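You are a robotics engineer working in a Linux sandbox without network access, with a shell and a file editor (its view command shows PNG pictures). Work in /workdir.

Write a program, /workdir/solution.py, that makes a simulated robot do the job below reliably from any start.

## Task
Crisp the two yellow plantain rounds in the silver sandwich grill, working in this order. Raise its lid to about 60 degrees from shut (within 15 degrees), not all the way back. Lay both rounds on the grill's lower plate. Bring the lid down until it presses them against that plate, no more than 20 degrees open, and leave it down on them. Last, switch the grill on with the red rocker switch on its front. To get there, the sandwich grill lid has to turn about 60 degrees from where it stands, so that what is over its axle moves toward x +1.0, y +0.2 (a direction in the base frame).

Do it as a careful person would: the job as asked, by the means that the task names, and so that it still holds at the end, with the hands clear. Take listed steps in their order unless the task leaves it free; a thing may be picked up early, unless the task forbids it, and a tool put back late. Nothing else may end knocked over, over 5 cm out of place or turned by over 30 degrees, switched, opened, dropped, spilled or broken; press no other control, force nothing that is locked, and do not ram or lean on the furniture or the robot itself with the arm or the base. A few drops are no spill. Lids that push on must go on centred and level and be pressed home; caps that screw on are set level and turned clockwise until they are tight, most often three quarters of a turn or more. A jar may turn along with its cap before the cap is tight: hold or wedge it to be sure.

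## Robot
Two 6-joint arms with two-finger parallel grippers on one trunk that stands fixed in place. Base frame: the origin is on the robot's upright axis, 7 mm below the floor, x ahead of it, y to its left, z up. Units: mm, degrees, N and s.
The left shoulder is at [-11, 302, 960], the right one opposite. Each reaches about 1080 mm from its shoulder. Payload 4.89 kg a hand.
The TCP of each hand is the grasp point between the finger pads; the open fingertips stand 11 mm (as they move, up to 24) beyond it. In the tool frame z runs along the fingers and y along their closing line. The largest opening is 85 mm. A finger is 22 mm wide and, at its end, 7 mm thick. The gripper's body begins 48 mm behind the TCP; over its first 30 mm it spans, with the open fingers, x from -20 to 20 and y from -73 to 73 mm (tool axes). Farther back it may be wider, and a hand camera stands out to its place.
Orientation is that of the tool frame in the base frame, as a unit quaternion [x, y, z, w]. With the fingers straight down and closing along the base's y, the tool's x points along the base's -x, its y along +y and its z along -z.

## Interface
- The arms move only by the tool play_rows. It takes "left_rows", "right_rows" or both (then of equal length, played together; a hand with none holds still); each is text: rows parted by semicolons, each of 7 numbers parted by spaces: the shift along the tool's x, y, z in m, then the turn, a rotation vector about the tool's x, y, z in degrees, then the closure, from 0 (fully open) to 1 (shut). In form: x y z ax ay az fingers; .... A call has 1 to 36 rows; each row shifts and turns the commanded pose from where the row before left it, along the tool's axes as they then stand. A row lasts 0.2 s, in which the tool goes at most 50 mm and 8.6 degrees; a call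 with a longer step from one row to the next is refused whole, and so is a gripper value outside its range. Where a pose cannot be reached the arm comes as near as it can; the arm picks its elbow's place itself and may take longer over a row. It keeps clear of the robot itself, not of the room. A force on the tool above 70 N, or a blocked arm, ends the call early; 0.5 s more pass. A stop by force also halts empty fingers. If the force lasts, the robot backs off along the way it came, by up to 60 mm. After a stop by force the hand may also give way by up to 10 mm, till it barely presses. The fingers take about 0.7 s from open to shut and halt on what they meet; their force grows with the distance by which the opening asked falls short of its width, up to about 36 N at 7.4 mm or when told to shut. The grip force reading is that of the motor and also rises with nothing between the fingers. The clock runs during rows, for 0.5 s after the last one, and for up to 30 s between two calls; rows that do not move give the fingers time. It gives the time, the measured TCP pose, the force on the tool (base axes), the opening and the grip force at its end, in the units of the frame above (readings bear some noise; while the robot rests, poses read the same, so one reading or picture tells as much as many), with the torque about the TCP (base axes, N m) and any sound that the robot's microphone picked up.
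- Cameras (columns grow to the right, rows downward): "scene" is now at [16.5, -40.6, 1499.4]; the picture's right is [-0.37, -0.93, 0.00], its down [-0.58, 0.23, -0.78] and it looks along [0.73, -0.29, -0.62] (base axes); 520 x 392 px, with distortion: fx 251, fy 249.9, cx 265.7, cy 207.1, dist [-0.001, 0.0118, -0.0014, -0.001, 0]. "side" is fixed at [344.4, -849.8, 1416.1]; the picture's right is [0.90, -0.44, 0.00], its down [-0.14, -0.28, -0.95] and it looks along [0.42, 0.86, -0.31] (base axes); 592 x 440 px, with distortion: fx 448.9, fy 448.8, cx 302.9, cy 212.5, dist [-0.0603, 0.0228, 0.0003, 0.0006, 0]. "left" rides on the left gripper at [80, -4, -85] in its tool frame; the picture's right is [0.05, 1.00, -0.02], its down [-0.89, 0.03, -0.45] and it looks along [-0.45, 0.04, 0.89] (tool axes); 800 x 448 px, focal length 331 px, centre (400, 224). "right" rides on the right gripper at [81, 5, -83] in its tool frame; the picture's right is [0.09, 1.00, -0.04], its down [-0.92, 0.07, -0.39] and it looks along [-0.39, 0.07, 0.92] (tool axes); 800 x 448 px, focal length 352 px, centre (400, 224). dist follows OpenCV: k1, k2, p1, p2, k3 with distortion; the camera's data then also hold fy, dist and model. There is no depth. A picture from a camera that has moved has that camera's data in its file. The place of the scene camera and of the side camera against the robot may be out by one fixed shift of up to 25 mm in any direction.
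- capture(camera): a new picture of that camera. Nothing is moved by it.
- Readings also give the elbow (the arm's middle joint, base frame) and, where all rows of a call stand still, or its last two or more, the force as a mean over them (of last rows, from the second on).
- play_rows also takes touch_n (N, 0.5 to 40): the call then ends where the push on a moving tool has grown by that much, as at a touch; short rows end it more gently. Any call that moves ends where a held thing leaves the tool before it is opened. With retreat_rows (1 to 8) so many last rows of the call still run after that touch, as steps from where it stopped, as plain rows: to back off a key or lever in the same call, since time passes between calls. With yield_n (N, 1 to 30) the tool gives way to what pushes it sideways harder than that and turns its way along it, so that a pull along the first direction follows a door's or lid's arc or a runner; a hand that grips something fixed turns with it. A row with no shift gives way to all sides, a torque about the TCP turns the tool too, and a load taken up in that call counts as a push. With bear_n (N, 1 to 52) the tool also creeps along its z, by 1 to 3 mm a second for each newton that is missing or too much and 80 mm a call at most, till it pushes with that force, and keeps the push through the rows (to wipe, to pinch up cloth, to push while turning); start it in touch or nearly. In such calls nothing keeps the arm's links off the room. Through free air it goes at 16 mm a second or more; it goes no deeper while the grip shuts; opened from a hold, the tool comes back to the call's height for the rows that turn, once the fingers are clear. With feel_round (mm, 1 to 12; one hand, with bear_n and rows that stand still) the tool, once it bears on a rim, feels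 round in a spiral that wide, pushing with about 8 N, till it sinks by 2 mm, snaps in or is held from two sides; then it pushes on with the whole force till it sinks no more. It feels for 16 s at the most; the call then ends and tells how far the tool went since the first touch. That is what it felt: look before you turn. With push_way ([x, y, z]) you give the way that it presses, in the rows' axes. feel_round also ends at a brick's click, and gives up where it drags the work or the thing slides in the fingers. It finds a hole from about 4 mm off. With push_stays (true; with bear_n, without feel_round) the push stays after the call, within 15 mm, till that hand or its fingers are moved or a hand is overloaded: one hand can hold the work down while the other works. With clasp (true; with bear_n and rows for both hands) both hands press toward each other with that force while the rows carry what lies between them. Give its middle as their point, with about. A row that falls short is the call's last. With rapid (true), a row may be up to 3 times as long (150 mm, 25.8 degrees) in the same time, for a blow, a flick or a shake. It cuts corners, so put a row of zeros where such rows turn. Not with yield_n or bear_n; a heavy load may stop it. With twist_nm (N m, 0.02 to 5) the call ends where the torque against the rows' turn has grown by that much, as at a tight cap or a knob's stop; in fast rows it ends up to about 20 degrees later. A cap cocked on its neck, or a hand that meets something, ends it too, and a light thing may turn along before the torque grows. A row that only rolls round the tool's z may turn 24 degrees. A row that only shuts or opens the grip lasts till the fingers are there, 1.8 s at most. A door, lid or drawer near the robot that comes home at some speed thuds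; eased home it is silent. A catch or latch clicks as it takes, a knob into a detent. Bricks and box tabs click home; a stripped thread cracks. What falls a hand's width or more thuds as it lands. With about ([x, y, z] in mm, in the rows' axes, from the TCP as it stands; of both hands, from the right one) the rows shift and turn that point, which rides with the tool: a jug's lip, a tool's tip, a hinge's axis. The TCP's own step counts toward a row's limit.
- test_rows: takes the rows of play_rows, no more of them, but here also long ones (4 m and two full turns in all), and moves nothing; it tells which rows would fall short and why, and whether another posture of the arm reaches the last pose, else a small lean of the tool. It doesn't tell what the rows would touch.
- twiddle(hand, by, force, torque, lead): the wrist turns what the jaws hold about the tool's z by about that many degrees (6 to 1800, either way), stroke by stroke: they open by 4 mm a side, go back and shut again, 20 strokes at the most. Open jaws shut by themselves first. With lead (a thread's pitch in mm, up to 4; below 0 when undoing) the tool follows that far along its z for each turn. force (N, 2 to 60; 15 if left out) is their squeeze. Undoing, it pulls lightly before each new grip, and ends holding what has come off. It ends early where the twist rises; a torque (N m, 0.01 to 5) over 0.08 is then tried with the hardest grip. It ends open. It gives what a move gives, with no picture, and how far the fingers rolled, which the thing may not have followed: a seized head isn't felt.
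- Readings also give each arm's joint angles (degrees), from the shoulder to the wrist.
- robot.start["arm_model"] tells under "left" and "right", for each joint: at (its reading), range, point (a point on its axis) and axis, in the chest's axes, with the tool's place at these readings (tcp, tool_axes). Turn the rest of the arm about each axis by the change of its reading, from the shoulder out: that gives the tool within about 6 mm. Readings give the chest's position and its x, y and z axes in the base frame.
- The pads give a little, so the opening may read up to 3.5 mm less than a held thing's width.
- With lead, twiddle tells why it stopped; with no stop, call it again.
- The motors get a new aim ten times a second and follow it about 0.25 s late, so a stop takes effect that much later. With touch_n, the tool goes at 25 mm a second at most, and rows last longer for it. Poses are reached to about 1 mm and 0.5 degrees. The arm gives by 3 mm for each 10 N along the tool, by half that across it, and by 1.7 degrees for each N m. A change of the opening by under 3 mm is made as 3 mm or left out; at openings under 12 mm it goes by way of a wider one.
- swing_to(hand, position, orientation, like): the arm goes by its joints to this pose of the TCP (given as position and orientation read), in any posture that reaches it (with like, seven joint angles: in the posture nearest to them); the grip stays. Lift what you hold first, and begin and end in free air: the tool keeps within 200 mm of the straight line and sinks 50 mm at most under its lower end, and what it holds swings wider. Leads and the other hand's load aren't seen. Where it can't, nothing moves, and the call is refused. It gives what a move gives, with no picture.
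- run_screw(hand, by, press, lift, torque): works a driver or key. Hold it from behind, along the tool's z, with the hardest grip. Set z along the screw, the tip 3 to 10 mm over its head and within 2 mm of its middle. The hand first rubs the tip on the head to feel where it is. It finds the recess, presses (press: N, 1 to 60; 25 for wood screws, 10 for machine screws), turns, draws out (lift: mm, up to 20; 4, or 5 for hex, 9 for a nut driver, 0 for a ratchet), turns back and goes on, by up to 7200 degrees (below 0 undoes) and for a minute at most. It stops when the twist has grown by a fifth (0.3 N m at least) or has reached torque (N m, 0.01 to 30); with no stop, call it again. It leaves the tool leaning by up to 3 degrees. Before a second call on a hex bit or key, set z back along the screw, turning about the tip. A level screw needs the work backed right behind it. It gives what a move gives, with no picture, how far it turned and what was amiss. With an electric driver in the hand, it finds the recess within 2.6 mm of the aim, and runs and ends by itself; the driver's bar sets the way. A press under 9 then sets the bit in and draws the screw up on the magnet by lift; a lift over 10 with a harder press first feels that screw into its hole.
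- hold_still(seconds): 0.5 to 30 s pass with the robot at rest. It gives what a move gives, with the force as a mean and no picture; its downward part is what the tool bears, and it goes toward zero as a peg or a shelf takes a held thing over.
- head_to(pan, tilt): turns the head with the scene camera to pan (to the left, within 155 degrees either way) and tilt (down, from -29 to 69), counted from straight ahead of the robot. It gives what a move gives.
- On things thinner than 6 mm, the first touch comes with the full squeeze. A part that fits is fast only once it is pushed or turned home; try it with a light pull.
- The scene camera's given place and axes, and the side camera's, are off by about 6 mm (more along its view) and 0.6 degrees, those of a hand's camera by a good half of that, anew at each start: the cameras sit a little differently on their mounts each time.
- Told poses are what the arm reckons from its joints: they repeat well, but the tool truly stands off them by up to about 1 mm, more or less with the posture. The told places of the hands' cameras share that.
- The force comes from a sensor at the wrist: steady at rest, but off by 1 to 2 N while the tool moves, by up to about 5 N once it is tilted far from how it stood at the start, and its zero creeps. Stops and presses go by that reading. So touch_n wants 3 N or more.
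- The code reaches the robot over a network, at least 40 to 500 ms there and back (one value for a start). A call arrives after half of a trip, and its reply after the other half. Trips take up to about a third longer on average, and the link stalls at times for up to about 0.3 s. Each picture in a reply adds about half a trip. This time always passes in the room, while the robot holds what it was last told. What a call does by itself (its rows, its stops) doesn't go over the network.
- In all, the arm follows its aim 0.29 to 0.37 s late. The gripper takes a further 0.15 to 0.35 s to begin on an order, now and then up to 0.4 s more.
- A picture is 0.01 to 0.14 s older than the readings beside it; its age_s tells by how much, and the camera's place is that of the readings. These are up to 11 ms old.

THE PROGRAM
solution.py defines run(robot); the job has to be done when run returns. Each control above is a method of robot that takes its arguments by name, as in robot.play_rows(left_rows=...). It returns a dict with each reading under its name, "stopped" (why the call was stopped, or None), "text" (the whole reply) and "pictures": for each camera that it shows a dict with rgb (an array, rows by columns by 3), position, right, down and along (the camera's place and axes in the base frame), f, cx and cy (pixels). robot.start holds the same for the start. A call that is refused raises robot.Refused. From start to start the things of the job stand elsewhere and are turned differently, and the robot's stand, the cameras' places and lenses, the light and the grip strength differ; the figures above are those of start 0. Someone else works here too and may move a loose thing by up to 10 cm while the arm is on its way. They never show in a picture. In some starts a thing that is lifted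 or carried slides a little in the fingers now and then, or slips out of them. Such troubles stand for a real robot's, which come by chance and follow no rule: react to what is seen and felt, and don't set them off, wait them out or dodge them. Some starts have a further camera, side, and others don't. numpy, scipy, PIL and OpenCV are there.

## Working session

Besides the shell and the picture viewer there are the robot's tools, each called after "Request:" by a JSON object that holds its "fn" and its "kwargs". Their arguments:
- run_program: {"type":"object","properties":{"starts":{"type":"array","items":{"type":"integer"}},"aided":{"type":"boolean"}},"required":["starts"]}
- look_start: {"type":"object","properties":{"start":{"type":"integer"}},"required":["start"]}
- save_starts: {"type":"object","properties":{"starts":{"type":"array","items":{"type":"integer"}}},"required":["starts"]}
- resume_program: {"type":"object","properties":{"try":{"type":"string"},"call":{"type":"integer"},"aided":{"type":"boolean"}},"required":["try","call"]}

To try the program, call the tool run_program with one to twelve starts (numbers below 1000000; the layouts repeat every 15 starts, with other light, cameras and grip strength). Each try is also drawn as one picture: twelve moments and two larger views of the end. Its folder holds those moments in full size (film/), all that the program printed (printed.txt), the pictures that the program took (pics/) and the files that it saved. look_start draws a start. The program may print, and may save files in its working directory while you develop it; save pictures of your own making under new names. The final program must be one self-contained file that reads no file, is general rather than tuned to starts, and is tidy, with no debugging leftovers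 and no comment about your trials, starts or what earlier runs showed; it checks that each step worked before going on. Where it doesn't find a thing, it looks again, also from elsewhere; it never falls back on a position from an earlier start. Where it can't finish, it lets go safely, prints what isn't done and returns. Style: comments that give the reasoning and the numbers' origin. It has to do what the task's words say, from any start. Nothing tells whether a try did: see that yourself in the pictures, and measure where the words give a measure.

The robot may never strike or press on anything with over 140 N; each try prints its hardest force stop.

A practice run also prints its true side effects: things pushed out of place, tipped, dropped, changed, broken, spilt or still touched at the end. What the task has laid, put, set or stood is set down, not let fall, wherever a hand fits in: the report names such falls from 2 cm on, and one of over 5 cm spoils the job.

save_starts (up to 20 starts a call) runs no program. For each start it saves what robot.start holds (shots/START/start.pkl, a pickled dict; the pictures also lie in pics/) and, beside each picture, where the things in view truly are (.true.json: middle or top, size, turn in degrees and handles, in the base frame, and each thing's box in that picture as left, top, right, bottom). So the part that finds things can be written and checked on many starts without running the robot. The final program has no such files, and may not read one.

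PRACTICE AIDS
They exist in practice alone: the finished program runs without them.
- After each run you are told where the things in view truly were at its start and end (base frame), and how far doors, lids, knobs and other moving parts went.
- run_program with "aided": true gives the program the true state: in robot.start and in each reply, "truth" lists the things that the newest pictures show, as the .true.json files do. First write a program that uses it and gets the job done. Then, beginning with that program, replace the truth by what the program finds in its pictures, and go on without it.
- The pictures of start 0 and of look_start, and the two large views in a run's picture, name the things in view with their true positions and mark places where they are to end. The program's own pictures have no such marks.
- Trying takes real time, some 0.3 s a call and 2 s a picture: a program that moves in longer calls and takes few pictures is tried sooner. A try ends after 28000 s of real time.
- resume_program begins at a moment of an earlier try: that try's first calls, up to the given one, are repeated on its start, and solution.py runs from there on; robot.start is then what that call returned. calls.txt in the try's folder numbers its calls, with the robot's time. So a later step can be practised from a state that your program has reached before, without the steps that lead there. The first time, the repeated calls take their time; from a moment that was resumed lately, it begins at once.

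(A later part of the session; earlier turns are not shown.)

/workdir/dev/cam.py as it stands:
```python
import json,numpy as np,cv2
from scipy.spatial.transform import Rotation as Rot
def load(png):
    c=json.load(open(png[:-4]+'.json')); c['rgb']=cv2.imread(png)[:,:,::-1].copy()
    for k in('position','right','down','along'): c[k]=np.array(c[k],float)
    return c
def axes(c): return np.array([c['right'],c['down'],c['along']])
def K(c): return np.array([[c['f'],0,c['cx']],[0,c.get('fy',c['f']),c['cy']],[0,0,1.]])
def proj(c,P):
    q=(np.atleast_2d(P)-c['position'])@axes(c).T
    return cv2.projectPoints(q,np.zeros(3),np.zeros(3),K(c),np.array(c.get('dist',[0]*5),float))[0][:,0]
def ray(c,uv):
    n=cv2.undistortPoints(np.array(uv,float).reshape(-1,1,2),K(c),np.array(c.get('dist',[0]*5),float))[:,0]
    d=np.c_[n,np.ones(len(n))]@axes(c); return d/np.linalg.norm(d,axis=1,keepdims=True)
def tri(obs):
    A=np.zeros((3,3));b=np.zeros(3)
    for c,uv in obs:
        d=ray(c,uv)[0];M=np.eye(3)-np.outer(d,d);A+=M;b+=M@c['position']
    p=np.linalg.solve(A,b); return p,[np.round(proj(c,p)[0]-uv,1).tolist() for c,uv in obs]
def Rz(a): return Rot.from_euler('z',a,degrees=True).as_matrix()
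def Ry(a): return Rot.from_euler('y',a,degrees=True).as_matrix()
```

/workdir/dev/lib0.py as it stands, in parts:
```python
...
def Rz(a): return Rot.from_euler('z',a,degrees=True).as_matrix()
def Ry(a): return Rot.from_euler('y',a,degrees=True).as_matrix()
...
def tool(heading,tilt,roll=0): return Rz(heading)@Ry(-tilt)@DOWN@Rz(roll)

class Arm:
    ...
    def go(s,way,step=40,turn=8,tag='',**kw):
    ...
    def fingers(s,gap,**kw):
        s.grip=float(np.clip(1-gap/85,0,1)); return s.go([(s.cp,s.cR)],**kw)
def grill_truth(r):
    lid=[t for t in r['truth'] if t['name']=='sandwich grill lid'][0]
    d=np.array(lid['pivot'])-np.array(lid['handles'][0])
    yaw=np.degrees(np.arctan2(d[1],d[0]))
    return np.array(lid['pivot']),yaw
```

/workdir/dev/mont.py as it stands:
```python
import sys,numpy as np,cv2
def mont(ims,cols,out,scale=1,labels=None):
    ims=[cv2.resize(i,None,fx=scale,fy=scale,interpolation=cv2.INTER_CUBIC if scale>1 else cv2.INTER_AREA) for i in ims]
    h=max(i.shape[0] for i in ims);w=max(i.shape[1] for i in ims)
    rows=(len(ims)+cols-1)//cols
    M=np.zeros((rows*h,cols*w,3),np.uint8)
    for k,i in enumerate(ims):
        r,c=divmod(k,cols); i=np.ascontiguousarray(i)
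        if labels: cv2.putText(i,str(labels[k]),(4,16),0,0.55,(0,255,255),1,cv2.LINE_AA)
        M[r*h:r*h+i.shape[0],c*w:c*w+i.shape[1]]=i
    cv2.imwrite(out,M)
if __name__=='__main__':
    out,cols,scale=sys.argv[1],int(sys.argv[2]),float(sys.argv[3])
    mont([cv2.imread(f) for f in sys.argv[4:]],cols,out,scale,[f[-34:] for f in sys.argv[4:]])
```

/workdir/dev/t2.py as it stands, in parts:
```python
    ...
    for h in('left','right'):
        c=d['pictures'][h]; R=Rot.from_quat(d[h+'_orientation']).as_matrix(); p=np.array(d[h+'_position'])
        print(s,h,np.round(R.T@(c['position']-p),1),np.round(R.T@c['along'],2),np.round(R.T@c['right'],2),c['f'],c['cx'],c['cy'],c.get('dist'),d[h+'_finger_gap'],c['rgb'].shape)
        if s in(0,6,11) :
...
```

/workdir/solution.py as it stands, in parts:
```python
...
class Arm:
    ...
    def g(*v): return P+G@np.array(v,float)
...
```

View /workdir/pics/m.png

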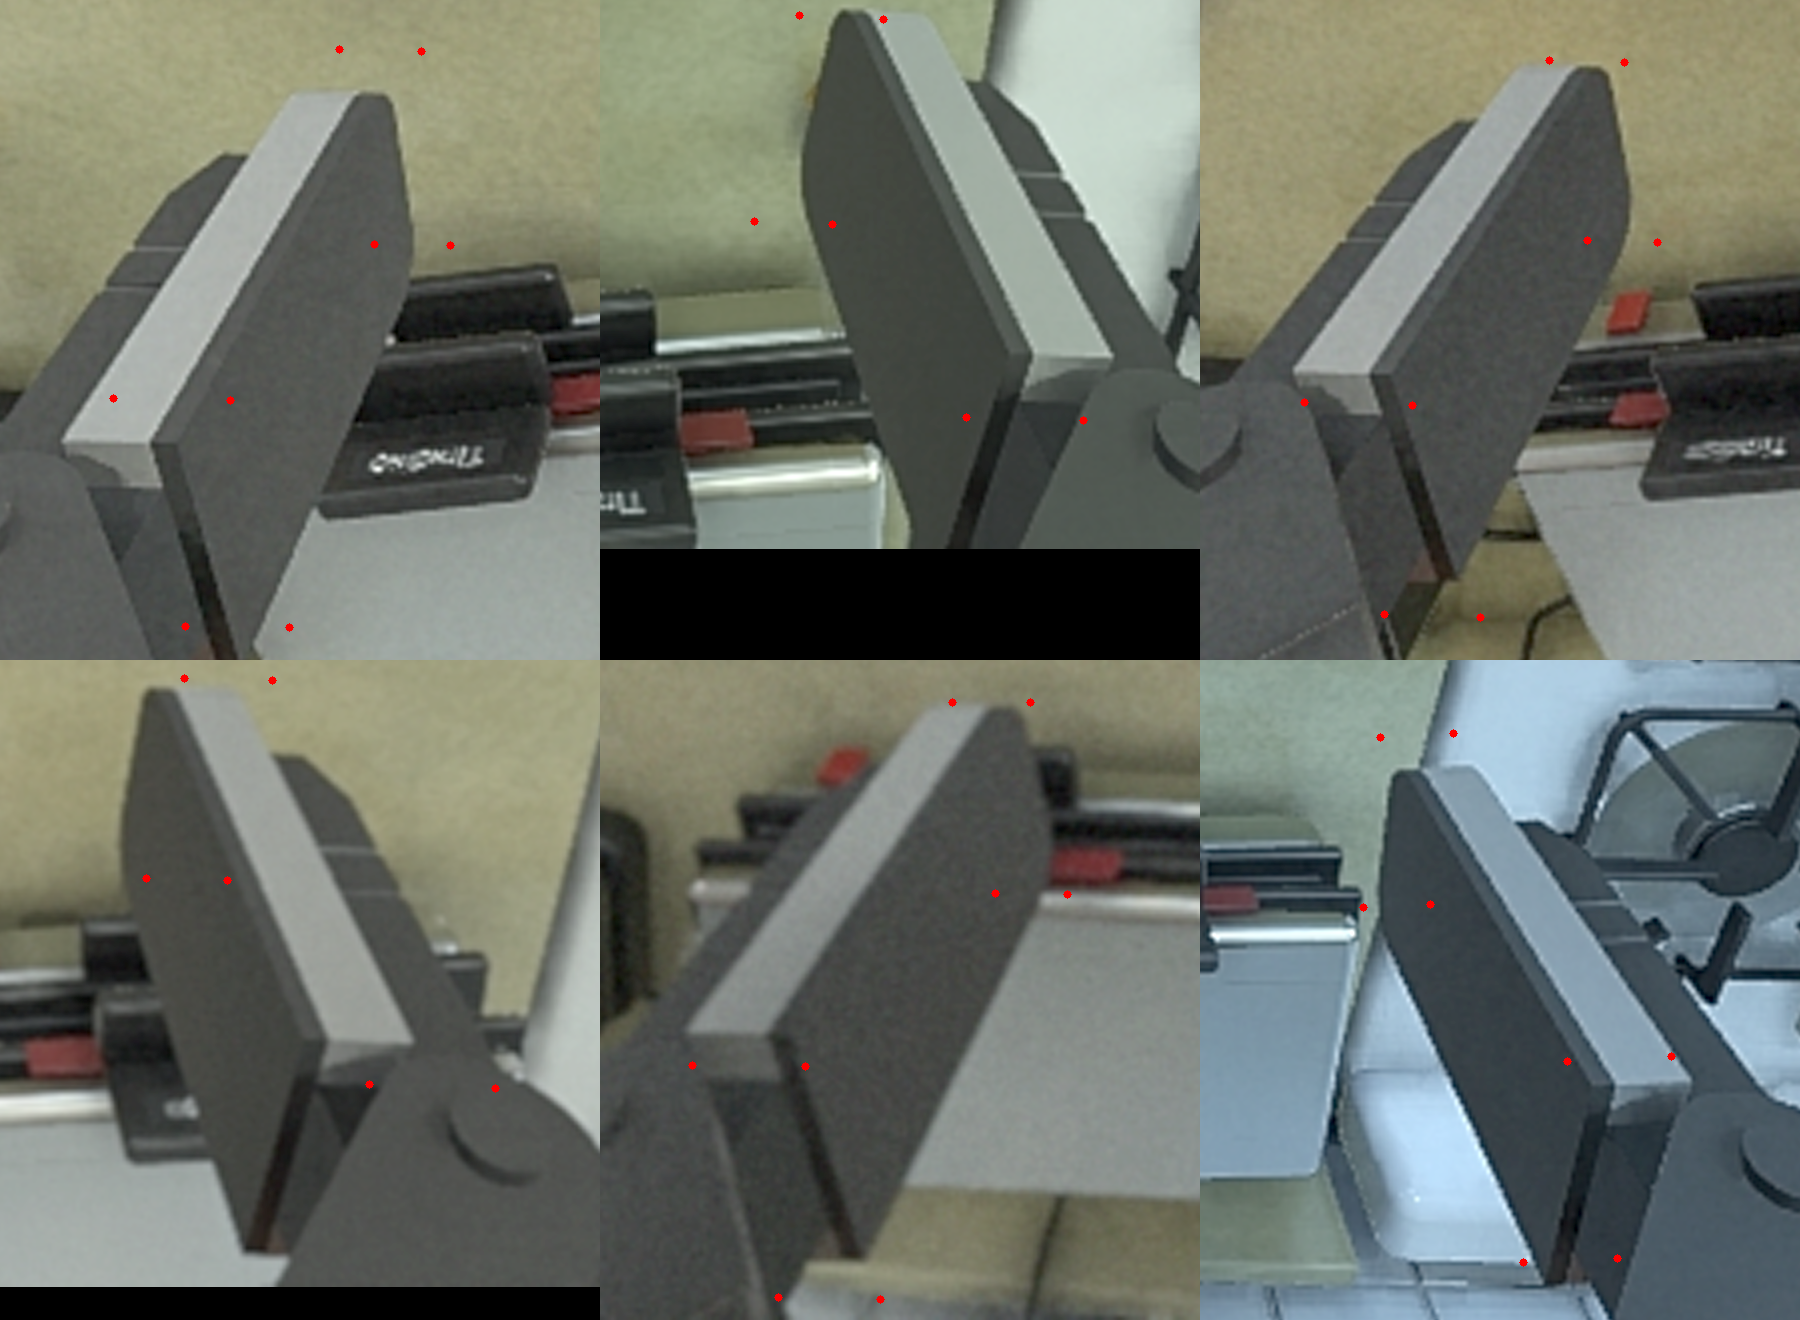

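```bash
cd /workdir/dev; cat > kin.py <<'E'
import pickle,numpy as np
from scipy.spatial.transform import Rotation as Rot
from scipy.optimize import least_squares
from lib0 import Rz,Ry,tool
M=pickle.load(open('/workdir/shots/0/start.pkl','rb'))['arm_model']
IDX=[0,1,3,4,5,6]
def fk(h,q):
    m=M[h];R=np.eye(3);t=np.array([0,0,960.]);pts=[];ax=[]
    for a,i in zip(q,IDX):
        p=np.array(m['point'][i]);w=np.array(m['axis'][i])
        pts.append(R@p+t);ax.append(R@w)
        r=Rot.from_rotvec(w*np.radians(a-m['at'][i])).as_matrix()
        t=t+R@(p-r@p);R=R@r
    return R@np.array(m['tcp'])+t,R@np.array(m['tool_axes']).T,pts,ax
def home(h): return np.array(M[h]['at'])[IDX]
def ik(h,p,R,q0):
    rng=np.array(M[h]['range'])[IDX]
    def res(q):
        a,B,_,_=fk(h,q);return np.r_[a-p,300*Rot.from_matrix(B@R.T).as_rotvec()]
    s=least_squares(res,np.clip(q0,rng[:,0]+1,rng[:,1]-1),bounds=(rng[:,0],rng[:,1]),xtol=1e-5,ftol=1e-5)
    return s.x,np.linalg.norm(s.fun)
def unit(v): return v/np.linalg.norm(v)
def caps(h,q):
    p,R,P,A=fk(h,q);x,y,z=R.T
    lat=unit(P[4]-P[3]);w2=p-242*z;fw=unit(w2-P[4])
    return {'upper':(P[1],P[2]+131*lat,50),'elbow':(P[2]+20*lat,P[2]+140*lat,58),'fore':(P[2],P[3],38),'w1':(P[3]-20*lat,P[4],40),
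      'w2':(P[4]-10*fw,w2,40),'w3':(w2-20*z,p-100*z,40),'link':(p-60*z-53*y,p-60*z+53*y,22),'fing':(p-40*z,p+5*z,28),'cam':(p-100*z,p-90*z+82*x,25)}
def segd(a,b):
    s=np.linspace(0,1,15)[:,None]
    A=a[0]+s*(a[1]-a[0]);B=b[0]+s*(b[1]-b[0])
    return np.min(np.linalg.norm(A[:,None]-B[None],axis=2))-a[2]-b[2]
def clear(A,B): return min((round(segd(a,b)),i,j) for i,a in A.items() for j,b in B.items())
LAY=[(966,-56,992,10),(988,-190,978,5),(933,-56,988,11),(996,-54,985,9),(920,-267,981,-2.5),(923,-212,988,.7),(917,-132,981,8),(996,-126,978,9),
 (1010,-280,975,-3),(1010,-200,975,12),(900,-30,998,14),(900,-290,998,-5)]
E
cat > t3.py <<'E'
from kin import *
np.set_printoptions(suppress=True,precision=0,linewidth=200)
def forkR(G,a,psi):
    a=np.radians(a);psi=np.radians(psi)
    n=np.array([np.sin(a),0,np.cos(a)]);z=np.cos(psi)*np.array([np.cos(a),0,-np.sin(a)])+np.sin(psi)*np.array([0,-1,0])
    x=np.cross(n,z); return G@np.c_[x,n,z]
for psi in(25,32,40):
  print('psi',psi)
  for L in LAY:
    P=np.array(L[:3],float);G=Rz(L[3]);g=lambda *v:P+G@np.array(v,float)
    q=np.array([30,20,90,170,90,90.]);out=[]
    for ang,a in((0,35),(30,35),(62,35)):
        R=forkR(G,a,psi);e=P+G@Ry(ang)@np.array([-243,25,9.]);p=e+R[:,1]*15-R[:,2]*5
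        q,err=ik('left',p,R,q);C=caps('left',q)
        out.append((q,round(err),round(min(min(c[0][2],c[1][2])-c[2] for k,c in C.items() if k in('w1','w2','link','cam'))-P[2]+75)))
    cl=[]
    for hd in (20,35,50):
        qr,er=ik('right',g(-145,36,10),tool(L[3]+hd,30),home('right'));cl.append((round(er),round(qr[2]),clear(C,caps('right',qr))))
    print(L,out[0],out[2],cl)
E
python3 t3.py
```

```text
psi 25
(966, -56, 992, 10) (array([ 30.,  37.,  91., 186.,  98., -68.]), 0, 65) (array([ 23.,  39.,  54., 152.,  92., -72.]), 0, 274) [(0, 73, (27, 'link', 'w3')), (0, 72, (35, 'link', 'w3')), (0, 68, (43, 'link', 'w3'))]
(988, -190, 978, 5) (array([ 35.,  48.,  72., 179.,  99., -68.]), 0, 65) (array([ 29.,  59.,  20., 138.,  94., -71.]), 0, 274) [(0, 79, (27, 'link', 'w3')), (0, 78, (35, 'link', 'w3')), (0, 74, (43, 'link', 'w3'))]
(933, -56, 988, 11) (array([ 32.,  35.,  95., 188., 101., -67.]), 0, 65) (array([ 24.,  35.,  61., 155.,  95., -71.]), 0, 274) [(0, 80, (27, 'link', 'w3')), (0, 79, (35, 'link', 'w3')), (0, 76, (43, 'link', 'w3'))]
(996, -54, 985, 9) (array([ 27.,  40.,  87., 186.,  96., -70.]), 0, 65) (array([ 21.,  43.,  48., 150.,  90., -73.]), 0, 274) [(0, 67, (27, 'link', 'w3')), (0, 65, (35, 'link', 'w3')), (0, 62, (43, 'link', 'w3'))]
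(920, -267, 981, -2.5) (array([ 39.,  46.,  76., 181.,  96., -70.]), 0, 65) (array([ 33.,  55.,  28., 141.,  91., -73.]), 0, 274) [(0, 95, (27, 'link', 'w3')), (0, 94, (35, 'link', 'w3')), (0, 91, (43, 'link', 'w3'))]
(923, -212, 988, 0.7) (array([ 37.,  42.,  82., 183.,  97., -69.]), 0, 65) (array([ 31.,  48.,  40., 146.,  92., -72.]), 0, 274) [(0, 91, (27, 'link', 'w3')), (0, 90, (35, 'link', 'w3')), (0, 88, (43, 'link', 'w3'))]
(917, -132, 981, 8) (array([ 37.,  39.,  89., 186., 103., -66.]), 0, 65) (array([ 29.,  40.,  55., 153.,  96., -70.]), 0, 274) [(0, 89, (27, 'link', 'w3')), (0, 88, (35, 'link', 'w3')), (0, 85, (43, 'link', 'w3'))]
(996, -126, 978, 9) (array([ 33.,  46.,  78., 181., 100., -67.]), 0, 65) (array([ 26.,  52.,  34., 144.,  95., -71.]), 0, 274) [(0, 74, (27, 'link', 'w3')), (0, 72, (35, 'link', 'w3')), (0, 68, (43, 'link', 'w3'))]
(1010, -280, 975, -3) (array([ 35.,  55.,  59., 173.,  92., -72.]), 0, 65) (array([ 30.,  70.,   2., 134.,  87., -75.]), 42, 258) [(0, 78, (21, 'link', 'w3')), (0, 77, (38, 'link', 'w3')), (0, 73, (53, 'link', 'w3'))]
(1010, -200, 975, 12) (array([ 38.,  56.,  58., 171., 108., -62.]), 0, 65) (array([ 31.,  69.,   2., 131., 101., -67.]), 20, 267) [(0, 76, (27, 'link', 'w3')), (0, 73, (39, 'link', 'w3')), (0, 68, (50, 'link', 'w3'))]
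(900, -30, 998, 14) (array([ 33.,  32., 100., 189., 105., -64.]), 0, 65) (array([ 25.,  30.,  69., 157.,  98., -69.]), 0, 274) [(0, 84, (27, 'link', 'w3')), (0, 82, (35, 'link', 'w3')), (0, 79, (43, 'link', 'w3'))]
(900, -290, 998, -5) (array([ 40.,  44.,  77., 180.,  95., -71.]), 0, 65) (array([ 35.,  55.,  25., 139.,  90., -74.]), 0, 274) [(0, 97, (27, 'link', 'w3')), (0, 97, (35, 'link', 'w3')), (0, 94, (43, 'link', 'w3'))]
psi 32
(966, -56, 992, 10) (array([ 27.,  37.,  93., 191.,  90., -70.]), 0, 62) (array([ 20.,  38.,  57., 156.,  84., -73.]), 0, 272) [(0, 73, (32, 'link', 'w3')), (0, 72, (41, 'link', 'w3')), (0, 68, (49, 'link', 'w3'))]
(988, -190, 978, 5) (array([ 33.,  48.,  75., 184.,  91., -69.]), 0, 62) (array([ 27.,  57.,  26., 144.,  85., -72.]), 0, 272) [(0, 79, (32, 'link', 'w3')), (0, 78, (41, 'link', 'w3')), (0, 74, (49, 'link', 'w3'))]
(933, -56, 988, 11) (array([ 29.,  35.,  97., 193.,  92., -68.]), 0, 62) (array([ 22.,  34.,  64., 159.,  86., -72.]), 0, 272) [(0, 80, (32, 'link', 'w3')), (0, 79, (41, 'link', 'w3')), (0, 76, (49, 'link', 'w3'))]
(996, -54, 985, 9) (array([ 25.,  40.,  89., 190.,  87., -71.]), 0, 62) (array([ 19.,  43.,  51., 154.,  82., -74.]), 0, 272) [(0, 67, (32, 'link', 'w3')), (0, 65, (41, 'link', 'w3')), (0, 62, (49, 'link', 'w3'))]
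(920, -267, 981, -2.5) (array([ 37.,  46.,  79., 185.,  87., -71.]), 0, 62) (array([ 31.,  53.,  32., 146.,  82., -74.]), 0, 272) [(0, 95, (32, 'link', 'w3')), (0, 94, (41, 'link', 'w3')), (0, 91, (49, 'link', 'w3'))]
(923, -212, 988, 0.7) (array([ 35.,  42.,  84., 187.,  88., -70.]), 0, 62) (array([ 29.,  47.,  43., 151.,  83., -73.]), 0, 272) [(0, 91, (32, 'link', 'w3')), (0, 90, (41, 'link', 'w3')), (0, 88, (49, 'link', 'w3'))]
(917, -132, 981, 8) (array([ 34.,  39.,  92., 191.,  94., -67.]), 0, 62) (array([ 27.,  39.,  58., 158.,  88., -71.]), 0, 272) [(0, 89, (32, 'link', 'w3')), (0, 88, (41, 'link', 'w3')), (0, 85, (49, 'link', 'w3'))]
(996, -126, 978, 9) (array([ 30.,  45.,  80., 186.,  92., -69.]), 0, 62) (array([ 24.,  50.,  39., 149.,  86., -72.]), 0, 272) [(0, 74, (32, 'link', 'w3')), (0, 72, (41, 'link', 'w3')), (0, 68, (49, 'link', 'w3'))]
(1010, -280, 975, -3) (array([ 33.,  55.,  61., 177.,  84., -73.]), 0, 62) (array([ 28.,  71.,   2., 135.,  79., -75.]), 37, 258) [(0, 78, (26, 'link', 'w3')), (0, 77, (41, 'link', 'w3')), (0, 73, (54, 'fing', 'w3'))]
(1010, -200, 975, 12) (array([ 37.,  55.,  62., 177., 100., -64.]), 0, 62) (array([ 29.,  69.,   2., 133.,  93., -68.]), 9, 269) [(0, 76, (32, 'link', 'w3')), (0, 73, (42, 'link', 'w3')), (0, 68, (51, 'link', 'w3'))]
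(900, -30, 998, 14) (array([ 31.,  31., 102., 194.,  96., -66.]), 0, 62) (array([ 22.,  29.,  72., 161.,  89., -70.]), 0, 272) [(0, 84, (32, 'link', 'w3')), (0, 82, (41, 'link', 'w3')), (0, 79, (49, 'link', 'w3'))]
(900, -290, 998, -5) (array([ 38.,  44.,  79., 184.,  86., -72.]), 0, 62) (array([ 32.,  53.,  30., 143.,  81., -74.]), 0, 272) [(0, 97, (32, 'link', 'w3')), (0, 97, (41, 'link', 'w3')), (0, 94, (49, 'link', 'w3'))]
psi 40
(966, -56, 992, 10) (array([ 24.,  38.,  94., 196.,  79., -71.]), 0, 59) (array([ 18.,  38.,  59., 160.,  74., -74.]), 0, 269) [(0, 73, (38, 'link', 'w3')), (0, 72, (47, 'link', 'w3')), (0, 68, (55, 'link', 'w3'))]
(988, -190, 978, 5) (array([ 30.,  48.,  76., 188.,  81., -70.]), 0, 59) (array([ 25.,  56.,  30., 149.,  76., -73.]), 0, 269) [(0, 79, (38, 'link', 'w3')), (0, 78, (47, 'link', 'w3')), (0, 74, (55, 'link', 'w3'))]
(933, -56, 988, 11) (array([ 26.,  36.,  99., 198.,  82., -70.]), 0, 59) (array([ 19.,  34.,  66., 164.,  76., -73.]), 0, 269) [(0, 80, (38, 'link', 'w3')), (0, 79, (47, 'link', 'w3')), (0, 76, (55, 'link', 'w3'))]
(996, -54, 985, 9) (array([ 22.,  40.,  91., 194.,  77., -72.]), 0, 59) (array([ 16.,  43.,  53., 158.,  72., -75.]), 0, 269) [(0, 67, (38, 'link', 'w3')), (0, 65, (47, 'link', 'w3')), (0, 62, (55, 'link', 'w3'))]
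(920, -267, 981, -2.5) (array([ 34.,  46.,  80., 189.,  77., -72.]), 0, 59) (array([ 29.,  53.,  35., 150.,  73., -75.]), 0, 269) [(0, 95, (38, 'link', 'w3')), (0, 94, (47, 'link', 'w3')), (0, 91, (55, 'link', 'w3'))]
(923, -212, 988, 0.7) (array([ 32.,  43.,  86., 192.,  78., -72.]), 0, 59) (array([ 26.,  46.,  46., 155.,  73., -74.]), 0, 269) [(0, 91, (38, 'link', 'w3')), (0, 90, (47, 'link', 'w3')), (0, 88, (55, 'link', 'w3'))]
(917, -132, 981, 8) (array([ 31.,  39.,  94., 197.,  84., -69.]), 0, 59) (array([ 24.,  38.,  61., 162.,  78., -72.]), 0, 269) [(0, 89, (38, 'link', 'w3')), (0, 88, (47, 'link', 'w3')), (0, 85, (55, 'link', 'w3'))]
(996, -126, 978, 9) (array([ 28.,  46.,  82., 191.,  82., -70.]), 0, 59) (array([ 22.,  50.,  42., 154.,  76., -73.]), 0, 269) [(0, 74, (38, 'link', 'w3')), (0, 72, (47, 'link', 'w3')), (0, 68, (55, 'link', 'w3'))]
(1010, -280, 975, -3) (array([ 31.,  56.,  62., 181.,  74., -74.]), 0, 59) (array([ 26.,  71.,   2., 137.,  70., -75.]), 35, 257) [(0, 78, (31, 'link', 'w3')), (0, 77, (46, 'link', 'w3')), (0, 73, (54, 'fing', 'w3'))]
(1010, -200, 975, 12) (array([ 34.,  55.,  65., 183.,  90., -66.]), 0, 59) (array([ 27.,  69.,   3., 137.,  84., -69.]), 0, 269) [(0, 76, (38, 'link', 'w3')), (0, 73, (47, 'link', 'w3')), (0, 68, (55, 'link', 'w3'))]
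(900, -30, 998, 14) (array([ 27.,  32., 104., 200.,  86., -68.]), 0, 59) (array([ 19.,  28.,  74., 166.,  79., -71.]), 0, 269) [(0, 84, (38, 'link', 'w3')), (0, 82, (47, 'link', 'w3')), (0, 79, (55, 'link', 'w3'))]
(900, -290, 998, -5) (array([ 35.,  45.,  80., 188.,  76., -73.]), 0, 59) (array([ 30.,  53.,  32., 148.,  72., -75.]), 0, 269) [(0, 97, (38, 'link', 'w3')), (0, 97, (47, 'link', 'w3')), (0, 94, (55, 'link', 'w3'))]
```

```bash
cd /workdir/dev; cat > cal.py <<'E'
from cam import *
from mont import mont
import pickle,itertools,time
from scipy.ndimage import map_coordinates
from scipy.optimize import minimize,least_squares
np.set_printoptions(suppress=True,precision=2,linewidth=200)
D0=dict(xi=11,yi=1.7,yo=7.2,zb=-26.,zt=11.,xf=-11.,zc=8.5)
def edges(g,D):
    E=[((D['xi'],g+D['yi'],-24),(D['xi'],g+D['yi'],2),(0,1,0),16),
       ((D['xi'],g+D['yo'],-24),(D['xi'],g+D['yo'],-6),(0,-1,0),12),
       ((D['xi'],g+2.8,D['zb']),(D['xi'],g+6.2,D['zb']),(0,0,1),5),
       ((-5,g,D['zt']),(5,g,D['zt']),(0,0,1),6),
       ((D['xf'],g,-20),(D['xf'],g,2),(-1,0,0),8),
       ((10,g+.5,D['zc']),(10,g+1.3,D['zc']),(0,0,1),2),
       ((0,g,D['zb']),(9,g,D['zb']),(0,0,1),6)]
    P=[];T=[];B=[];I=[]
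    for s in(1,-1):
        m=np.array([1,s,1])
        for k,(a,b,n,c) in enumerate(E):
            a=np.array(a)*m;b=np.array(b)*m
            P+=list(np.linspace(a,b,c));T+=[(b-a)/np.linalg.norm(b-a)]*c;B+=[np.array(n)*m]*c;I+=[k]*c
    return np.array(P),np.array(T),np.array(B,float),np.array(I)
class HC:
    def __init__(s,c,p,R,gap):
        s.c=c;s.pos=R.T@(c['position']-p);s.ax=axes(c)@R;s.g=gap/2
        s.L=cv2.GaussianBlur(np.log(c['rgb'].mean(2)+8).astype(np.float32),(0,0),0.8)
        s.lin=cv2.GaussianBlur(c['rgb'].mean(2).astype(np.float32),(0,0),0.8)
    def pr(s,P,x):
        q=(P-s.pos-x[:3])@(s.ax@Rot.from_rotvec(x[3:],degrees=True).as_matrix().T).T
        return q[...,:2]/q[...,2:]*s.c['f']+[s.c['cx'],s.c['cy']]
    def at(s,uv,L=None): return map_coordinates(s.L if L is None else L,[uv[...,1],uv[...,0]],order=1,mode='nearest')
    def fit(s,D):
        P,T,B,I=edges(s.g,D);x=np.zeros(6)
        uv=s.pr(P,x);t=s.pr(P+T,x)-uv;n=np.c_[-t[:,1],t[:,0]];n/=np.linalg.norm(n,axis=1,keepdims=True)
        n*=np.sign(np.sum(n*(s.pr(P+B,x)-uv),1))[:,None]
        G=np.array(list(itertools.product(np.arange(-10,10.1,.8),repeat=3)))
        uv=s.pr(P[None]-G[:,None],x)
        sc=np.tanh((s.at(uv+2*n)-s.at(uv-2*n))/.4).mean(1);x[:3]=G[sc.argmax()]
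        for w in(4,2.5):
            o=np.arange(-w,w+.01,.1)[:,None,None];uv=s.pr(P,x)
            gr=s.at(uv+(o+1)*n,s.lin)-s.at(uv+(o-1)*n,s.lin)
            wt=np.clip(gr-0.6*gr.max(0),0,None)+1e-9
            off=(wt*o[:,:,0]).sum(0)/wt.sum(0);ok=gr.max(0)>5
            seen=uv+off[:,None]*n
            f=lambda x:np.r_[np.sum((s.pr(P,x)-seen)*n,1)[ok]/.4,x[3:]/.25]
            x=least_squares(f,x,loss='soft_l1').x
        s.x,s.seen,s.n,s.ok,s.I=x,seen,n,ok,I
        s.res=np.sum((s.pr(P,x)-seen)*n,1)
        return x,sc.max()
if __name__=='__main__':
    H=[]
    import glob
    for f in sorted(glob.glob('../shots/*/start.pkl')):
        d=pickle.load(open(f,'rb'))
        for h in('left','right'):
            H.append(HC(d['pictures'][h],np.array(d[h+'_position']),Rot.from_quat(d[h+'_orientation']).as_matrix(),d[h+'_finger_gap']))
    D=dict(D0)
    for it in range(3):
        R=[h.fit(D) for h in H]
        X=np.array([r[0] for r in R]);print('mean',X.mean(0),'sd',X.std(0),'score',min(r[1] for r in R))
        print([ (round(np.median(np.concatenate([h.res[(h.I==k)&h.ok] for h in H])),2),round(np.std(np.concatenate([h.res[(h.I==k)&h.ok] for h in H])),2)) for k in range(7)])
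        keys=['yi','yo','zb','xf','zc']
        def f(v):
            DD=dict(D);DD.update(zip(keys,v));o=[]
            for i,h in enumerate(H):
                x=v[5+6*i:11+6*i];P=edges(h.g,DD)[0]
                o+=[np.sum((h.pr(P,x)-h.seen)*h.n,1)*h.ok/.4,x[3:]/.25]
            return np.concatenate(o)
        m=len(H[0].ok)+3;S=np.zeros((m*len(H),5+6*len(H)),bool);S[:,:5]=1
        for i in range(len(H)): S[m*i:m*i+m,5+6*i:11+6*i]=1
        v=least_squares(f,np.r_[[D[k] for k in keys],X.ravel()],loss='soft_l1',jac_sparsity=S,max_nfev=25).x
        D.update(zip(keys,np.round(v[:5],2)));print(D)
    for r,h in zip(R,H): print(r[0],round(r[1],2),round(h.ok.mean(),2),round(np.median(np.abs(h.res[h.ok])),2))
E
time python3 cal.py
```

```text
mean [ 1.18  0.84  0.42  0.03 -0.21 -0.03] sd [2.54 2.16 4.71 0.21 0.23 0.2 ] score 0.54676336
[(np.float64(-0.11), np.float64(0.13)), (np.float64(-0.78), np.float64(0.22)), (np.float64(-0.24), np.float64(0.27)), (np.float64(-0.15), np.float64(0.39)), (np.float64(0.71), np.float64(0.81)), (np.float64(-1.75), np.float64(0.45)), (np.float64(0.57), np.float64(0.32))]
{'xi': 11, 'yi': np.float64(1.55), 'yo': np.float64(6.7), 'zb': np.float64(-26.4), 'zt': 11.0, 'xf': np.float64(-10.75), 'zc': np.float64(8.97)}
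mean [ 0.71  0.54  0.07 -0.05 -0.08 -0.15] sd [2.52 2.09 4.67 0.22 0.21 0.19] score 0.5537231
[(np.float64(0.02), np.float64(0.11)), (np.float64(0.0), np.float64(0.12)), (np.float64(-0.03), np.float64(0.26)), (np.float64(0.02), np.float64(0.39)), (np.float64(0.03), np.float64(0.62)), (np.float64(-0.14), np.float64(0.43)), (np.float64(0.02), np.float64(0.34))]
{'xi': 11, 'yi': np.float64(1.55), 'yo': np.float64(6.7), 'zb': np.float64(-26.4), 'zt': 11.0, 'xf': np.float64(-10.75), 'zc': np.float64(9.07)}
mean [ 0.67  0.54  0.03 -0.05 -0.04 -0.14] sd [2.52 2.09 4.68 0.22 0.21 0.19] score 0.55290216
[(np.float64(0.01), np.float64(0.11)), (np.float64(0.01), np.float64(0.12)), (np.float64(-0.02), np.float64(0.26)), (np.float64(0.01), np.float64(0.38)), (np.float64(0.04), np.float64(0.64)), (np.float64(-0.04), np.float64(0.43)), (np.float64(-0.0), np.float64(0.34))]
{'xi': 11, 'yi': np.float64(1.55), 'yo': np.float64(6.7), 'zb': np.float64(-26.4), 'zt': 11.0, 'xf': np.float64(-10.75), 'zc': np.float64(9.07)}
[ 0.02  1.16  2.52 -0.26  0.09 -0.26] 0.79 0.92 0.07
[ 1.13 -5.29 -6.27  0.28  0.   -0.3 ] 0.85 0.95 0.08
[ 1.47  1.27 -1.7  -0.17  0.09 -0.33] 0.81 0.93 0.07
[-3.05  5.52  7.24  0.13  0.28 -0.12] 0.83 0.94 0.09
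[-3.46  1.24  6.38  0.15  0.05 -0.16] 0.78 0.91 0.08
[-0.22  1.37  1.87  0.01 -0.27 -0.4 ] 0.89 0.97 0.08
[-0.76  2.1  -2.36  0.09  0.18  0.09] 0.82 0.94 0.16
[ 0.87 -1.88  1.37 -0.19 -0.21 -0.38] 0.75 0.91 0.05
[ 4.55  2.07 -6.49 -0.05  0.07 -0.18] 0.74 0.91 0.17
[ 1.26  0.4   5.85  0.3  -0.16 -0.32] 0.76 0.91 0.08
[-1.96  1.13  6.96 -0.43  0.09  0.16] 0.78 0.98 0.17
[-0.83  2.96  1.26 -0.02  0.04  0.22] 0.79 0.92 0.05
[ 3.99 -0.6  -5.25 -0.13  0.33 -0.09] 0.79 0.93 0.22
[ 2.29  1.98 -2.05 -0.02 -0.11  0.03] 0.9 0.96 0.05
[-1.04  0.05  9.57  0.23 -0.1  -0.38] 0.55 0.67 0.08
[ 5.   -0.49 -1.94 -0.05 -0.2  -0.1 ] 0.83 0.95 0.1
[ 1.46  0.13 -8.03 -0.09 -0.03 -0.55] 0.84 0.96 0.09
[ 7.23 -0.87 -6.98 -0.01 -0.27 -0.33] 0.82 0.93 0.08
[ 1.83 -0.56 -4.72 -0.14 -0.07  0.05] 0.8 0.94 0.06
[-1.2   0.49 -2.71 -0.31  0.36  0.32] 0.88 0.96 0.05
[-5.3  -1.15  5.23 -0.46 -0.12 -0.07] 0.83 0.94 0.07
[-0.44 -0.57  8.9   0.01 -0.21 -0.18] 0.84 0.94 0.13
[ 2.91  0.07 -1.61  0.16 -0.25 -0.02] 0.79 0.94 0.1
[-1.46 -1.48  5.16  0.12 -0.23 -0.11] 0.84 0.94 0.11
[ 1.72 -2.7   6.41  0.07 -0.12  0.01] 0.81 0.94 0.13
[ 4.07 -0.53 -4.83 -0.08  0.12 -0.05] 0.88 0.96 0.08
[ 1.54  3.34 -0.35  0.05 -0.24 -0.38] 0.83 0.95 0.09
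[ 2.79  3.97  2.06  0.13  0.12 -0.02] 0.8 0.92 0.12
[ 0.47  2.38 -5.31 -0.05  0.21 -0.44] 0.71 0.94 0.09
[-1.83  0.17  3.06 -0.44 -0.25  0.02] 0.85 0.94 0.06
[-2.8   2.8   3.14  0.11  0.35  0.05] 0.82 0.94 0.09
[ 3.52  3.4   1.57 -0.01 -0.33 -0.01] 0.84 0.95 0.06
[ 0.76  2.89 -3.33 -0.15 -0.01 -0.08] 0.83 0.95 0.06
[ 3.29  0.67 -5.85  0.16 -0.15 -0.39] 0.83 0.93 0.09
[ 0.39 -0.43 -4.49 -0.38  0.15 -0.37] 0.81 0.95 0.07
[ 0.38  1.3  -1.03 -0.01 -0.17 -0.19] 0.81 0.95 0.06
[-2.6   1.81  0.14  0.36  0.17 -0.14] 0.74 0.93 0.22
[ 0.78 -3.04  0.41  0.11 -0.6  -0.2 ] 0.85 0.94 0.07
[-0.64 -1.17 -0.89 -0.62 -0.15 -0.01] 0.78 0.92 0.07
[ 0.61 -2.19 -1.81 -0.22 -0.06 -0.19] 0.81 0.94 0.06
real	0m28.379s
user	0m25.740s
sys	0m2.793s
```

```bash
cd /workdir; cat > dev/aided.py <<'E'
def tip(gap): return 24.3-57.15*(1-np.sqrt(1-(gap/114.3-0.097)**2))
def run(robot):
    P,yaw=grill_truth(robot.start); G=Rz(yaw)
    a=Arm(robot,'right'); l=Arm(robot,'left')
    log=[('start',robot.start)]
    def g(*v): return P+G@np.array(v,float)
    def snap(tag,arm):
        c=robot.capture(camera=arm.hand)
        log.append((tag,dict(hand=arm.hand,pic=c['pictures'][arm.hand],p=arm.p,R=arm.R,gap=arm.gap,truth=c['truth'])))
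        print('   snap',tag,[(t['name'][-6:],t.get('now'),np.round(G.T@(np.array(t['centre'])-P)).tolist(),t.get('tilt')) for t in c['truth'] if t['name'] in('sandwich grill lid','fried plantain round','sandwich grill switch')])
        return c
    def fork(ang,al,gap,depth,slack,psi=35):
        al=np.radians(al);psi=np.radians(psi)
        n=np.array([np.sin(al),0,np.cos(al)]);u=np.array([np.cos(al),0,-np.sin(al)]);z=np.cos(psi)*u+np.sin(psi)*np.array([0,-1,0])
        R=G@np.c_[np.cross(n,z),n,z]
        e=P+G@(Ry(ang)@np.array([-243,15,9.])+u*depth+n*(gap/2-slack))
        return e-R[:,2]*tip(gap),R
    try:
        SURV=((400,-300,1280),tool(5,15))
        a.go([SURV],tag='surv');l.go([((430,60,1280),tool(-20,20))],tag='lsurv')
        snap('survey',a);snap('survey',l)
        a.go([(g(-330,-150,130),tool(yaw+22,38))],tag='look');snap('look',a)
        l.grip=1-34/85
        p,R=fork(0,35,34,-60,6)
        l.go([(p+[0,0,80],R),(p,R)],tag='pre');snap('look',l)
        l.go([fork(0,35,34,-20,6)],tag='near');snap('near',l)
        l.go([fork(0,35,34,5,6)],step=4,touch_n=5,tag='in');snap('in',l);snap('in',a)
        a.go([SURV],tag='surv')
        l.go([fork(b,35-max(0,b-35)*0.3,34,min(5+b*0.35,16),0) for b in range(1,62,3)],step=15,tag='raise');snap('raised',l)
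        for k,y in enumerate((36,-40)):
            c=snap('survey2',a)
            rs=[np.array(t['centre']) for t in c['truth'] if 'round' in t['name'] and t['centre'][2]<P[2]-40]
            r=rs[0]; hd=np.degrees(np.arctan2(r[1]+420,r[0]-60))
            R=tool(hd,30);q=r+[0,0,2]-15*R[:,2]
            a.grip=1-70/85
            a.go([(q+[0,0,130],R),(q+[0,0,60],R)],tag='over');c=snap('over',a)
            r=min([np.array(t['centre']) for t in c['truth'] if 'round' in t['name']],key=lambda v:np.linalg.norm(v-r));q=r+[0,0,2]-15*R[:,2]
            a.go([(q+[0,0,40],R)],tag='over2');a.go([(q,R)],step=5,touch_n=5,tag='down');snap('down',a)
            for gp in ((40,37,34,31,28) if k==0 else (0,)): a.fingers(gp,tag='shut%d'%gp)
            a.go([(q+[0,0,30],R)],tag='lift');snap('held',a)
            R2=tool(yaw+35,30);off=np.array([0,0,2])-15*R2[:,2]
            a.go([(q+[0,0,90],R),(g(-290,y-60,28)+off,R2),(g(-145,y,28)+off,R2),(g(-145,y,10)+off,R2)],step=25,tag='carry');snap('above',a)
            a.go([(g(-145,y,-8)+off,R2)],step=1,touch_n=3,tag='set');print('     contact at',np.round(G.T@(a.p-off-P),1))
            a.fingers(55,tag='open')
            a.go([(g(-145,y,45)+off,R2)],tag='up');snap('laid',a)
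            a.go([(g(-230,-60,70)+off,R2)],tag='out');snap('plate',a)
            a.go([(g(-300,-110,70)+off,R2),SURV],tag='surv')
        snap('plate',l)
        l.go([fork(b,35-max(0,b-35)*0.3,34,min(5+b*0.35,16),0) for b in range(58,15,-3)],step=15,tag='lower');snap('half',l)
        for b in(12,8,5,3):
            l.go([fork(b,35,34,min(5+b*0.35,16),0)],step=4,touch_n=6,tag=b)
        snap('rest',l)
        l.go([fork(3,35,34,-60,0)],step=10,tag='out');snap('rest2',l)
        l.go([(l.cp+[-60,120,150],l.cR)],tag='away')
        a.go([(g(-330,-150,130),tool(yaw+22,38))],tag='look');snap('look2',a)
        a.go([(g(-250,-150,20),tool(yaw+70,35))],tag='side');snap('sw_side0',a)
        R=tool(yaw,50,-90);a.grip=1
        up=G@np.array([np.cos(np.radians(50)),0,np.sin(np.radians(50))])
        def sw(x): return g(x,-85,-51)-7*up-24*R[:,2],R
        a.go([(sw(-280)[0]+[0,0,80],R),sw(-235)],tag='sw');snap('sw0',a)
        for x in np.arange(-219,-209,1.0):
            a.go([sw(x)],step=4,tag=x)
        a.go([sw(-235)],tag='back');snap('sw1',a)
        a.grip=0
        a.go([(sw(-280)[0]+[0,0,80],R),(g(-250,-150,20),tool(yaw+70,35))],tag='side');snap('sw_side1',a)
        a.go([(g(-330,-150,130),tool(yaw+22,38))],tag='look');snap('look3',a)
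    finally:
        pickle.dump(log,open('log.pkl','wb'))
E
cat dev/lib0.py dev/aided.py > solution.py
```

```text
(no output)
```

Request:
{"fn": "run_program", "kwargs": {"starts": [3], "aided": true}}

```text
start 3: the program ran to its end; ended at 160 s after 89 calls; force stops 0; side effects: round broken; picture: runs/004_start3/film.png
truly, at the start (base frame, mm): sandwich grill lid middle [830.0, -136.0, 1011.0], turned to -0.0 degrees (shut 0.0, open 100.0); fried plantain round middle [597.0, -528.0, 933.0], turned 54.0 degrees; fried plantain round middle [611.0, -155.0, 933.0], turned 99.0 degrees; sandwich grill switch middle [744.0, -234.0, 950.0], turned to -7.0 degrees (shut -7.0, open 7.0); front right burner grate middle [490.0, 216.0, 933.0], turned -83.0 degrees; front right burner cap middle [490.0, 216.0, 932.0], turned -83.0 degrees
truly, at the end (base frame, mm): sandwich grill lid middle [833.0, -136.0, 1021.0], turned to 4.9 degrees (shut 0.0, open 100.0); fried plantain round middle [797.0, -105.0, 993.0], turned 108.0 degrees; fried plantain round middle [809.0, -179.0, 993.0], turned 117.0 degrees; sandwich grill switch middle [746.0, -235.0, 950.0], turned to 7.0 degrees (shut -7.0, open 7.0); coffee maker switch middle [824.0, -384.0, 972.0], turned to -7.0 degrees (shut -7.0, open 7.0); coffee maker lid middle [885.0, -455.0, 1172.0], turned to -0.0 degrees (shut 0.0, open 100.0); coffee maker middle [885.0, -457.0, 1043.0], turned -4.0 degrees; sandwich grill middle [829.0, -136.0, 962.0], turned -81.0 degrees; front right burner grate middle [490.0, 216.0, 933.0], turned -83.0 degrees; front right burner cap middle [490.0, 216.0, 932.0], turned -83.0 degrees; coffee maker cord middle [1012.0, -330.0, 980.0];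 back right burner grate middle [724.0, 237.0, 933.0], turned -86.0 degrees; coffee maker plug middle [1056.0, -329.0, 1150.0], turned -86.0 degrees; back right burner cap middle [724.0, 237.0, 932.0], turned -86.0 degrees; sandwich grill cord middle [972.0, -119.0, 952.0]; sandwich grill plug middle [1040.0, -105.0, 1068.0], turned -86.0 degrees
truly, parts that move: sandwich grill lid turns from 0 (shut) to 100 (open) degrees: -0 at the start, -0 to 64 on the way, 4.9 at the end; sandwich grill switch turns from -7 (shut) to 7 (open) degrees: -7 at the start, -7 to 7 on the way, 7 at the end; coffee maker switch turns from -7 (shut) to 7 (open) degrees: -7 at the start, -7 to -7 on the way, -7 at the end; coffee maker lid turns from 0 (shut) to 100 (open) degrees: -0 at the start, -0 to -0 on the way, -0 at the end; microwave door turns from 0 (shut) to 100 (open) degrees: 0 at the start, 0 to 0 on the way, 0 at the end; left hot plate knob turns from 0 (shut) to 180 (open) degrees: 0 at the start, 0 to 0 on the way, 0 at the end
6, -93.7] stop None []
-217.0 t 141.4 err [ 0.2 -1.2 -0.4] [-0.01  0.28 -0.03] f [-3.2 -3.5 -0.3] tq [0.38, -0.28, 0.42] gap 0.0 34.0 J [2.5, 25.0, 0.0, 117.6, 192.2, 85.5, -93.7] stop None []
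-216.0 t 142.8 err [-0.4 -1.3 -0.5] [-0.01  0.28 -0.03] f [-5.2 -4.9 -0.7] tq [0.35, -0.21, 0.38] gap 0.0 34.6 J [2.5, 25.0, 0.0, 117.5, 192.0, 85.6, -93.7] stop None []
-215.0 t 144.2 err [-1.3 -1.4 -0.5] [-0.09  0.35 -0.06] f [-6.1 -5.3 -0.9] tq [0.34, -0.22, 0.4] gap 0.0 34.3 J [2.5, 25.0, 0.0, 117.4, 191.9, 85.7, -93.7] stop None []
-214.0 t 145.5 err [-1.9 -1.3 -0.4] [-0.06  0.46  0.04] f [-8.4 -4.7 -0.9] tq [0.33, -0.18, 0.41] gap 0.0 34.9 J [2.5, 25.0, 0.0, 117.3, 191.8, 85.6, -93.7] stop None []
-213.0 t 146.8 err [-1.7 -1.7 -1.5] [ 0.01  0.47 -0.11] f [-8.8 -4.8 -1.9] tq [0.23, -0.04, 0.32] gap 0.0 34.4 J [2.5, 25.2, 0.0, 117.2, 191.7, 85.7, -93.7] stop None []
    ['heard: click']
-212.0 t 148.2 err [-2.6 -1.8 -1.4] [-0.11  0.57 -0.07] f [-12.5  -6.3  -1.7] tq [0.33, -0.03, 0.34] gap 0.0 34.2 J [2.5, 25.2, 0.0, 117.1, 191.6, 85.7, -93.7] stop None []
-211.0 t 149.6 err [-2.9 -2.1 -1.4] [-0.07  0.61  0.05] f [-13.5  -5.8  -1.7] tq [0.24, -0.14, 0.31] gap 0.0 34.3 J [2.5, 25.3, 0.0, 117.0, 191.5, 85.7, -93.8] stop None []
-210.0 t 150.9 err [-3.5 -2.4 -1.3] [-0.14  0.53  0.01] f [-15.1  -5.8  -0.2] tq [0.26, -0.19, 0.36] gap 0.0 34.5 J [2.5, 25.3, 0.0, 117.0, 191.7, 85.6, -93.8] stop None []
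back t 152.3 err [ 0.7 -1.  -0.5] [-0.04  0.25  0.05] f [-2.1 -3.6 -0.3] tq [0.37, -0.22, 0.38] gap 0.0 34.7 J [2.3, 23.4, 0.0, 120.5, 193.6, 85.4, -93.9] stop None []
   snap sw1 [('ll lid', 4.9, [-112.0, -1.0, 26.0], None), (' round', None, [-143.0, 35.0, -2.0], 1), (' round', None, [-142.0, -40.0, -2.0], 0), ('switch', 7.0, [-213.0, -86.0, -45.0], None)]
side t 156.3 err [ 0.6 -1.2 -0.9] [0.19 0.15 0.12] f [-1.8 -1.7 -0.7] tq [0.25, -0.21, -0.11] gap 85.3 0.1 J [-14.1, 20.9, 0.0, 90.2, 109.1, 55.0, -93.0] stop None []
   snap sw_side1 [('ll lid', 4.9, [-112.0, -1.0, 26.0], None), (' round', None, [-143.0, 35.0, -2.0], 1), (' round', None, [-142.0, -40.0, -2.0], 0), ('switch', 7.0, [-213.0, -86.0, -45.0], None)]
look t 159.6 err [ 0.8 -1.4 -0.8] [-0.09 -0.1  -0.03] f [-2.3 -1.6 -0.4] tq [0.22, -0.28, 0.04] gap 85.3 0.1 J [-13.6, -4.0, 0.0, 111.5, 137.0, 64.8, -37.2] stop None []
   snap look3 [('ll lid', 4.9, [-112.0, -1.0, 26.0], None), (' round', None, [-143.0, 35.0, -2.0], 1), (' round', None, [-142.0, -40.0, -2.0], 0), ('switch', 7.0, [-213.0, -86.0, -45.0], None)]
```

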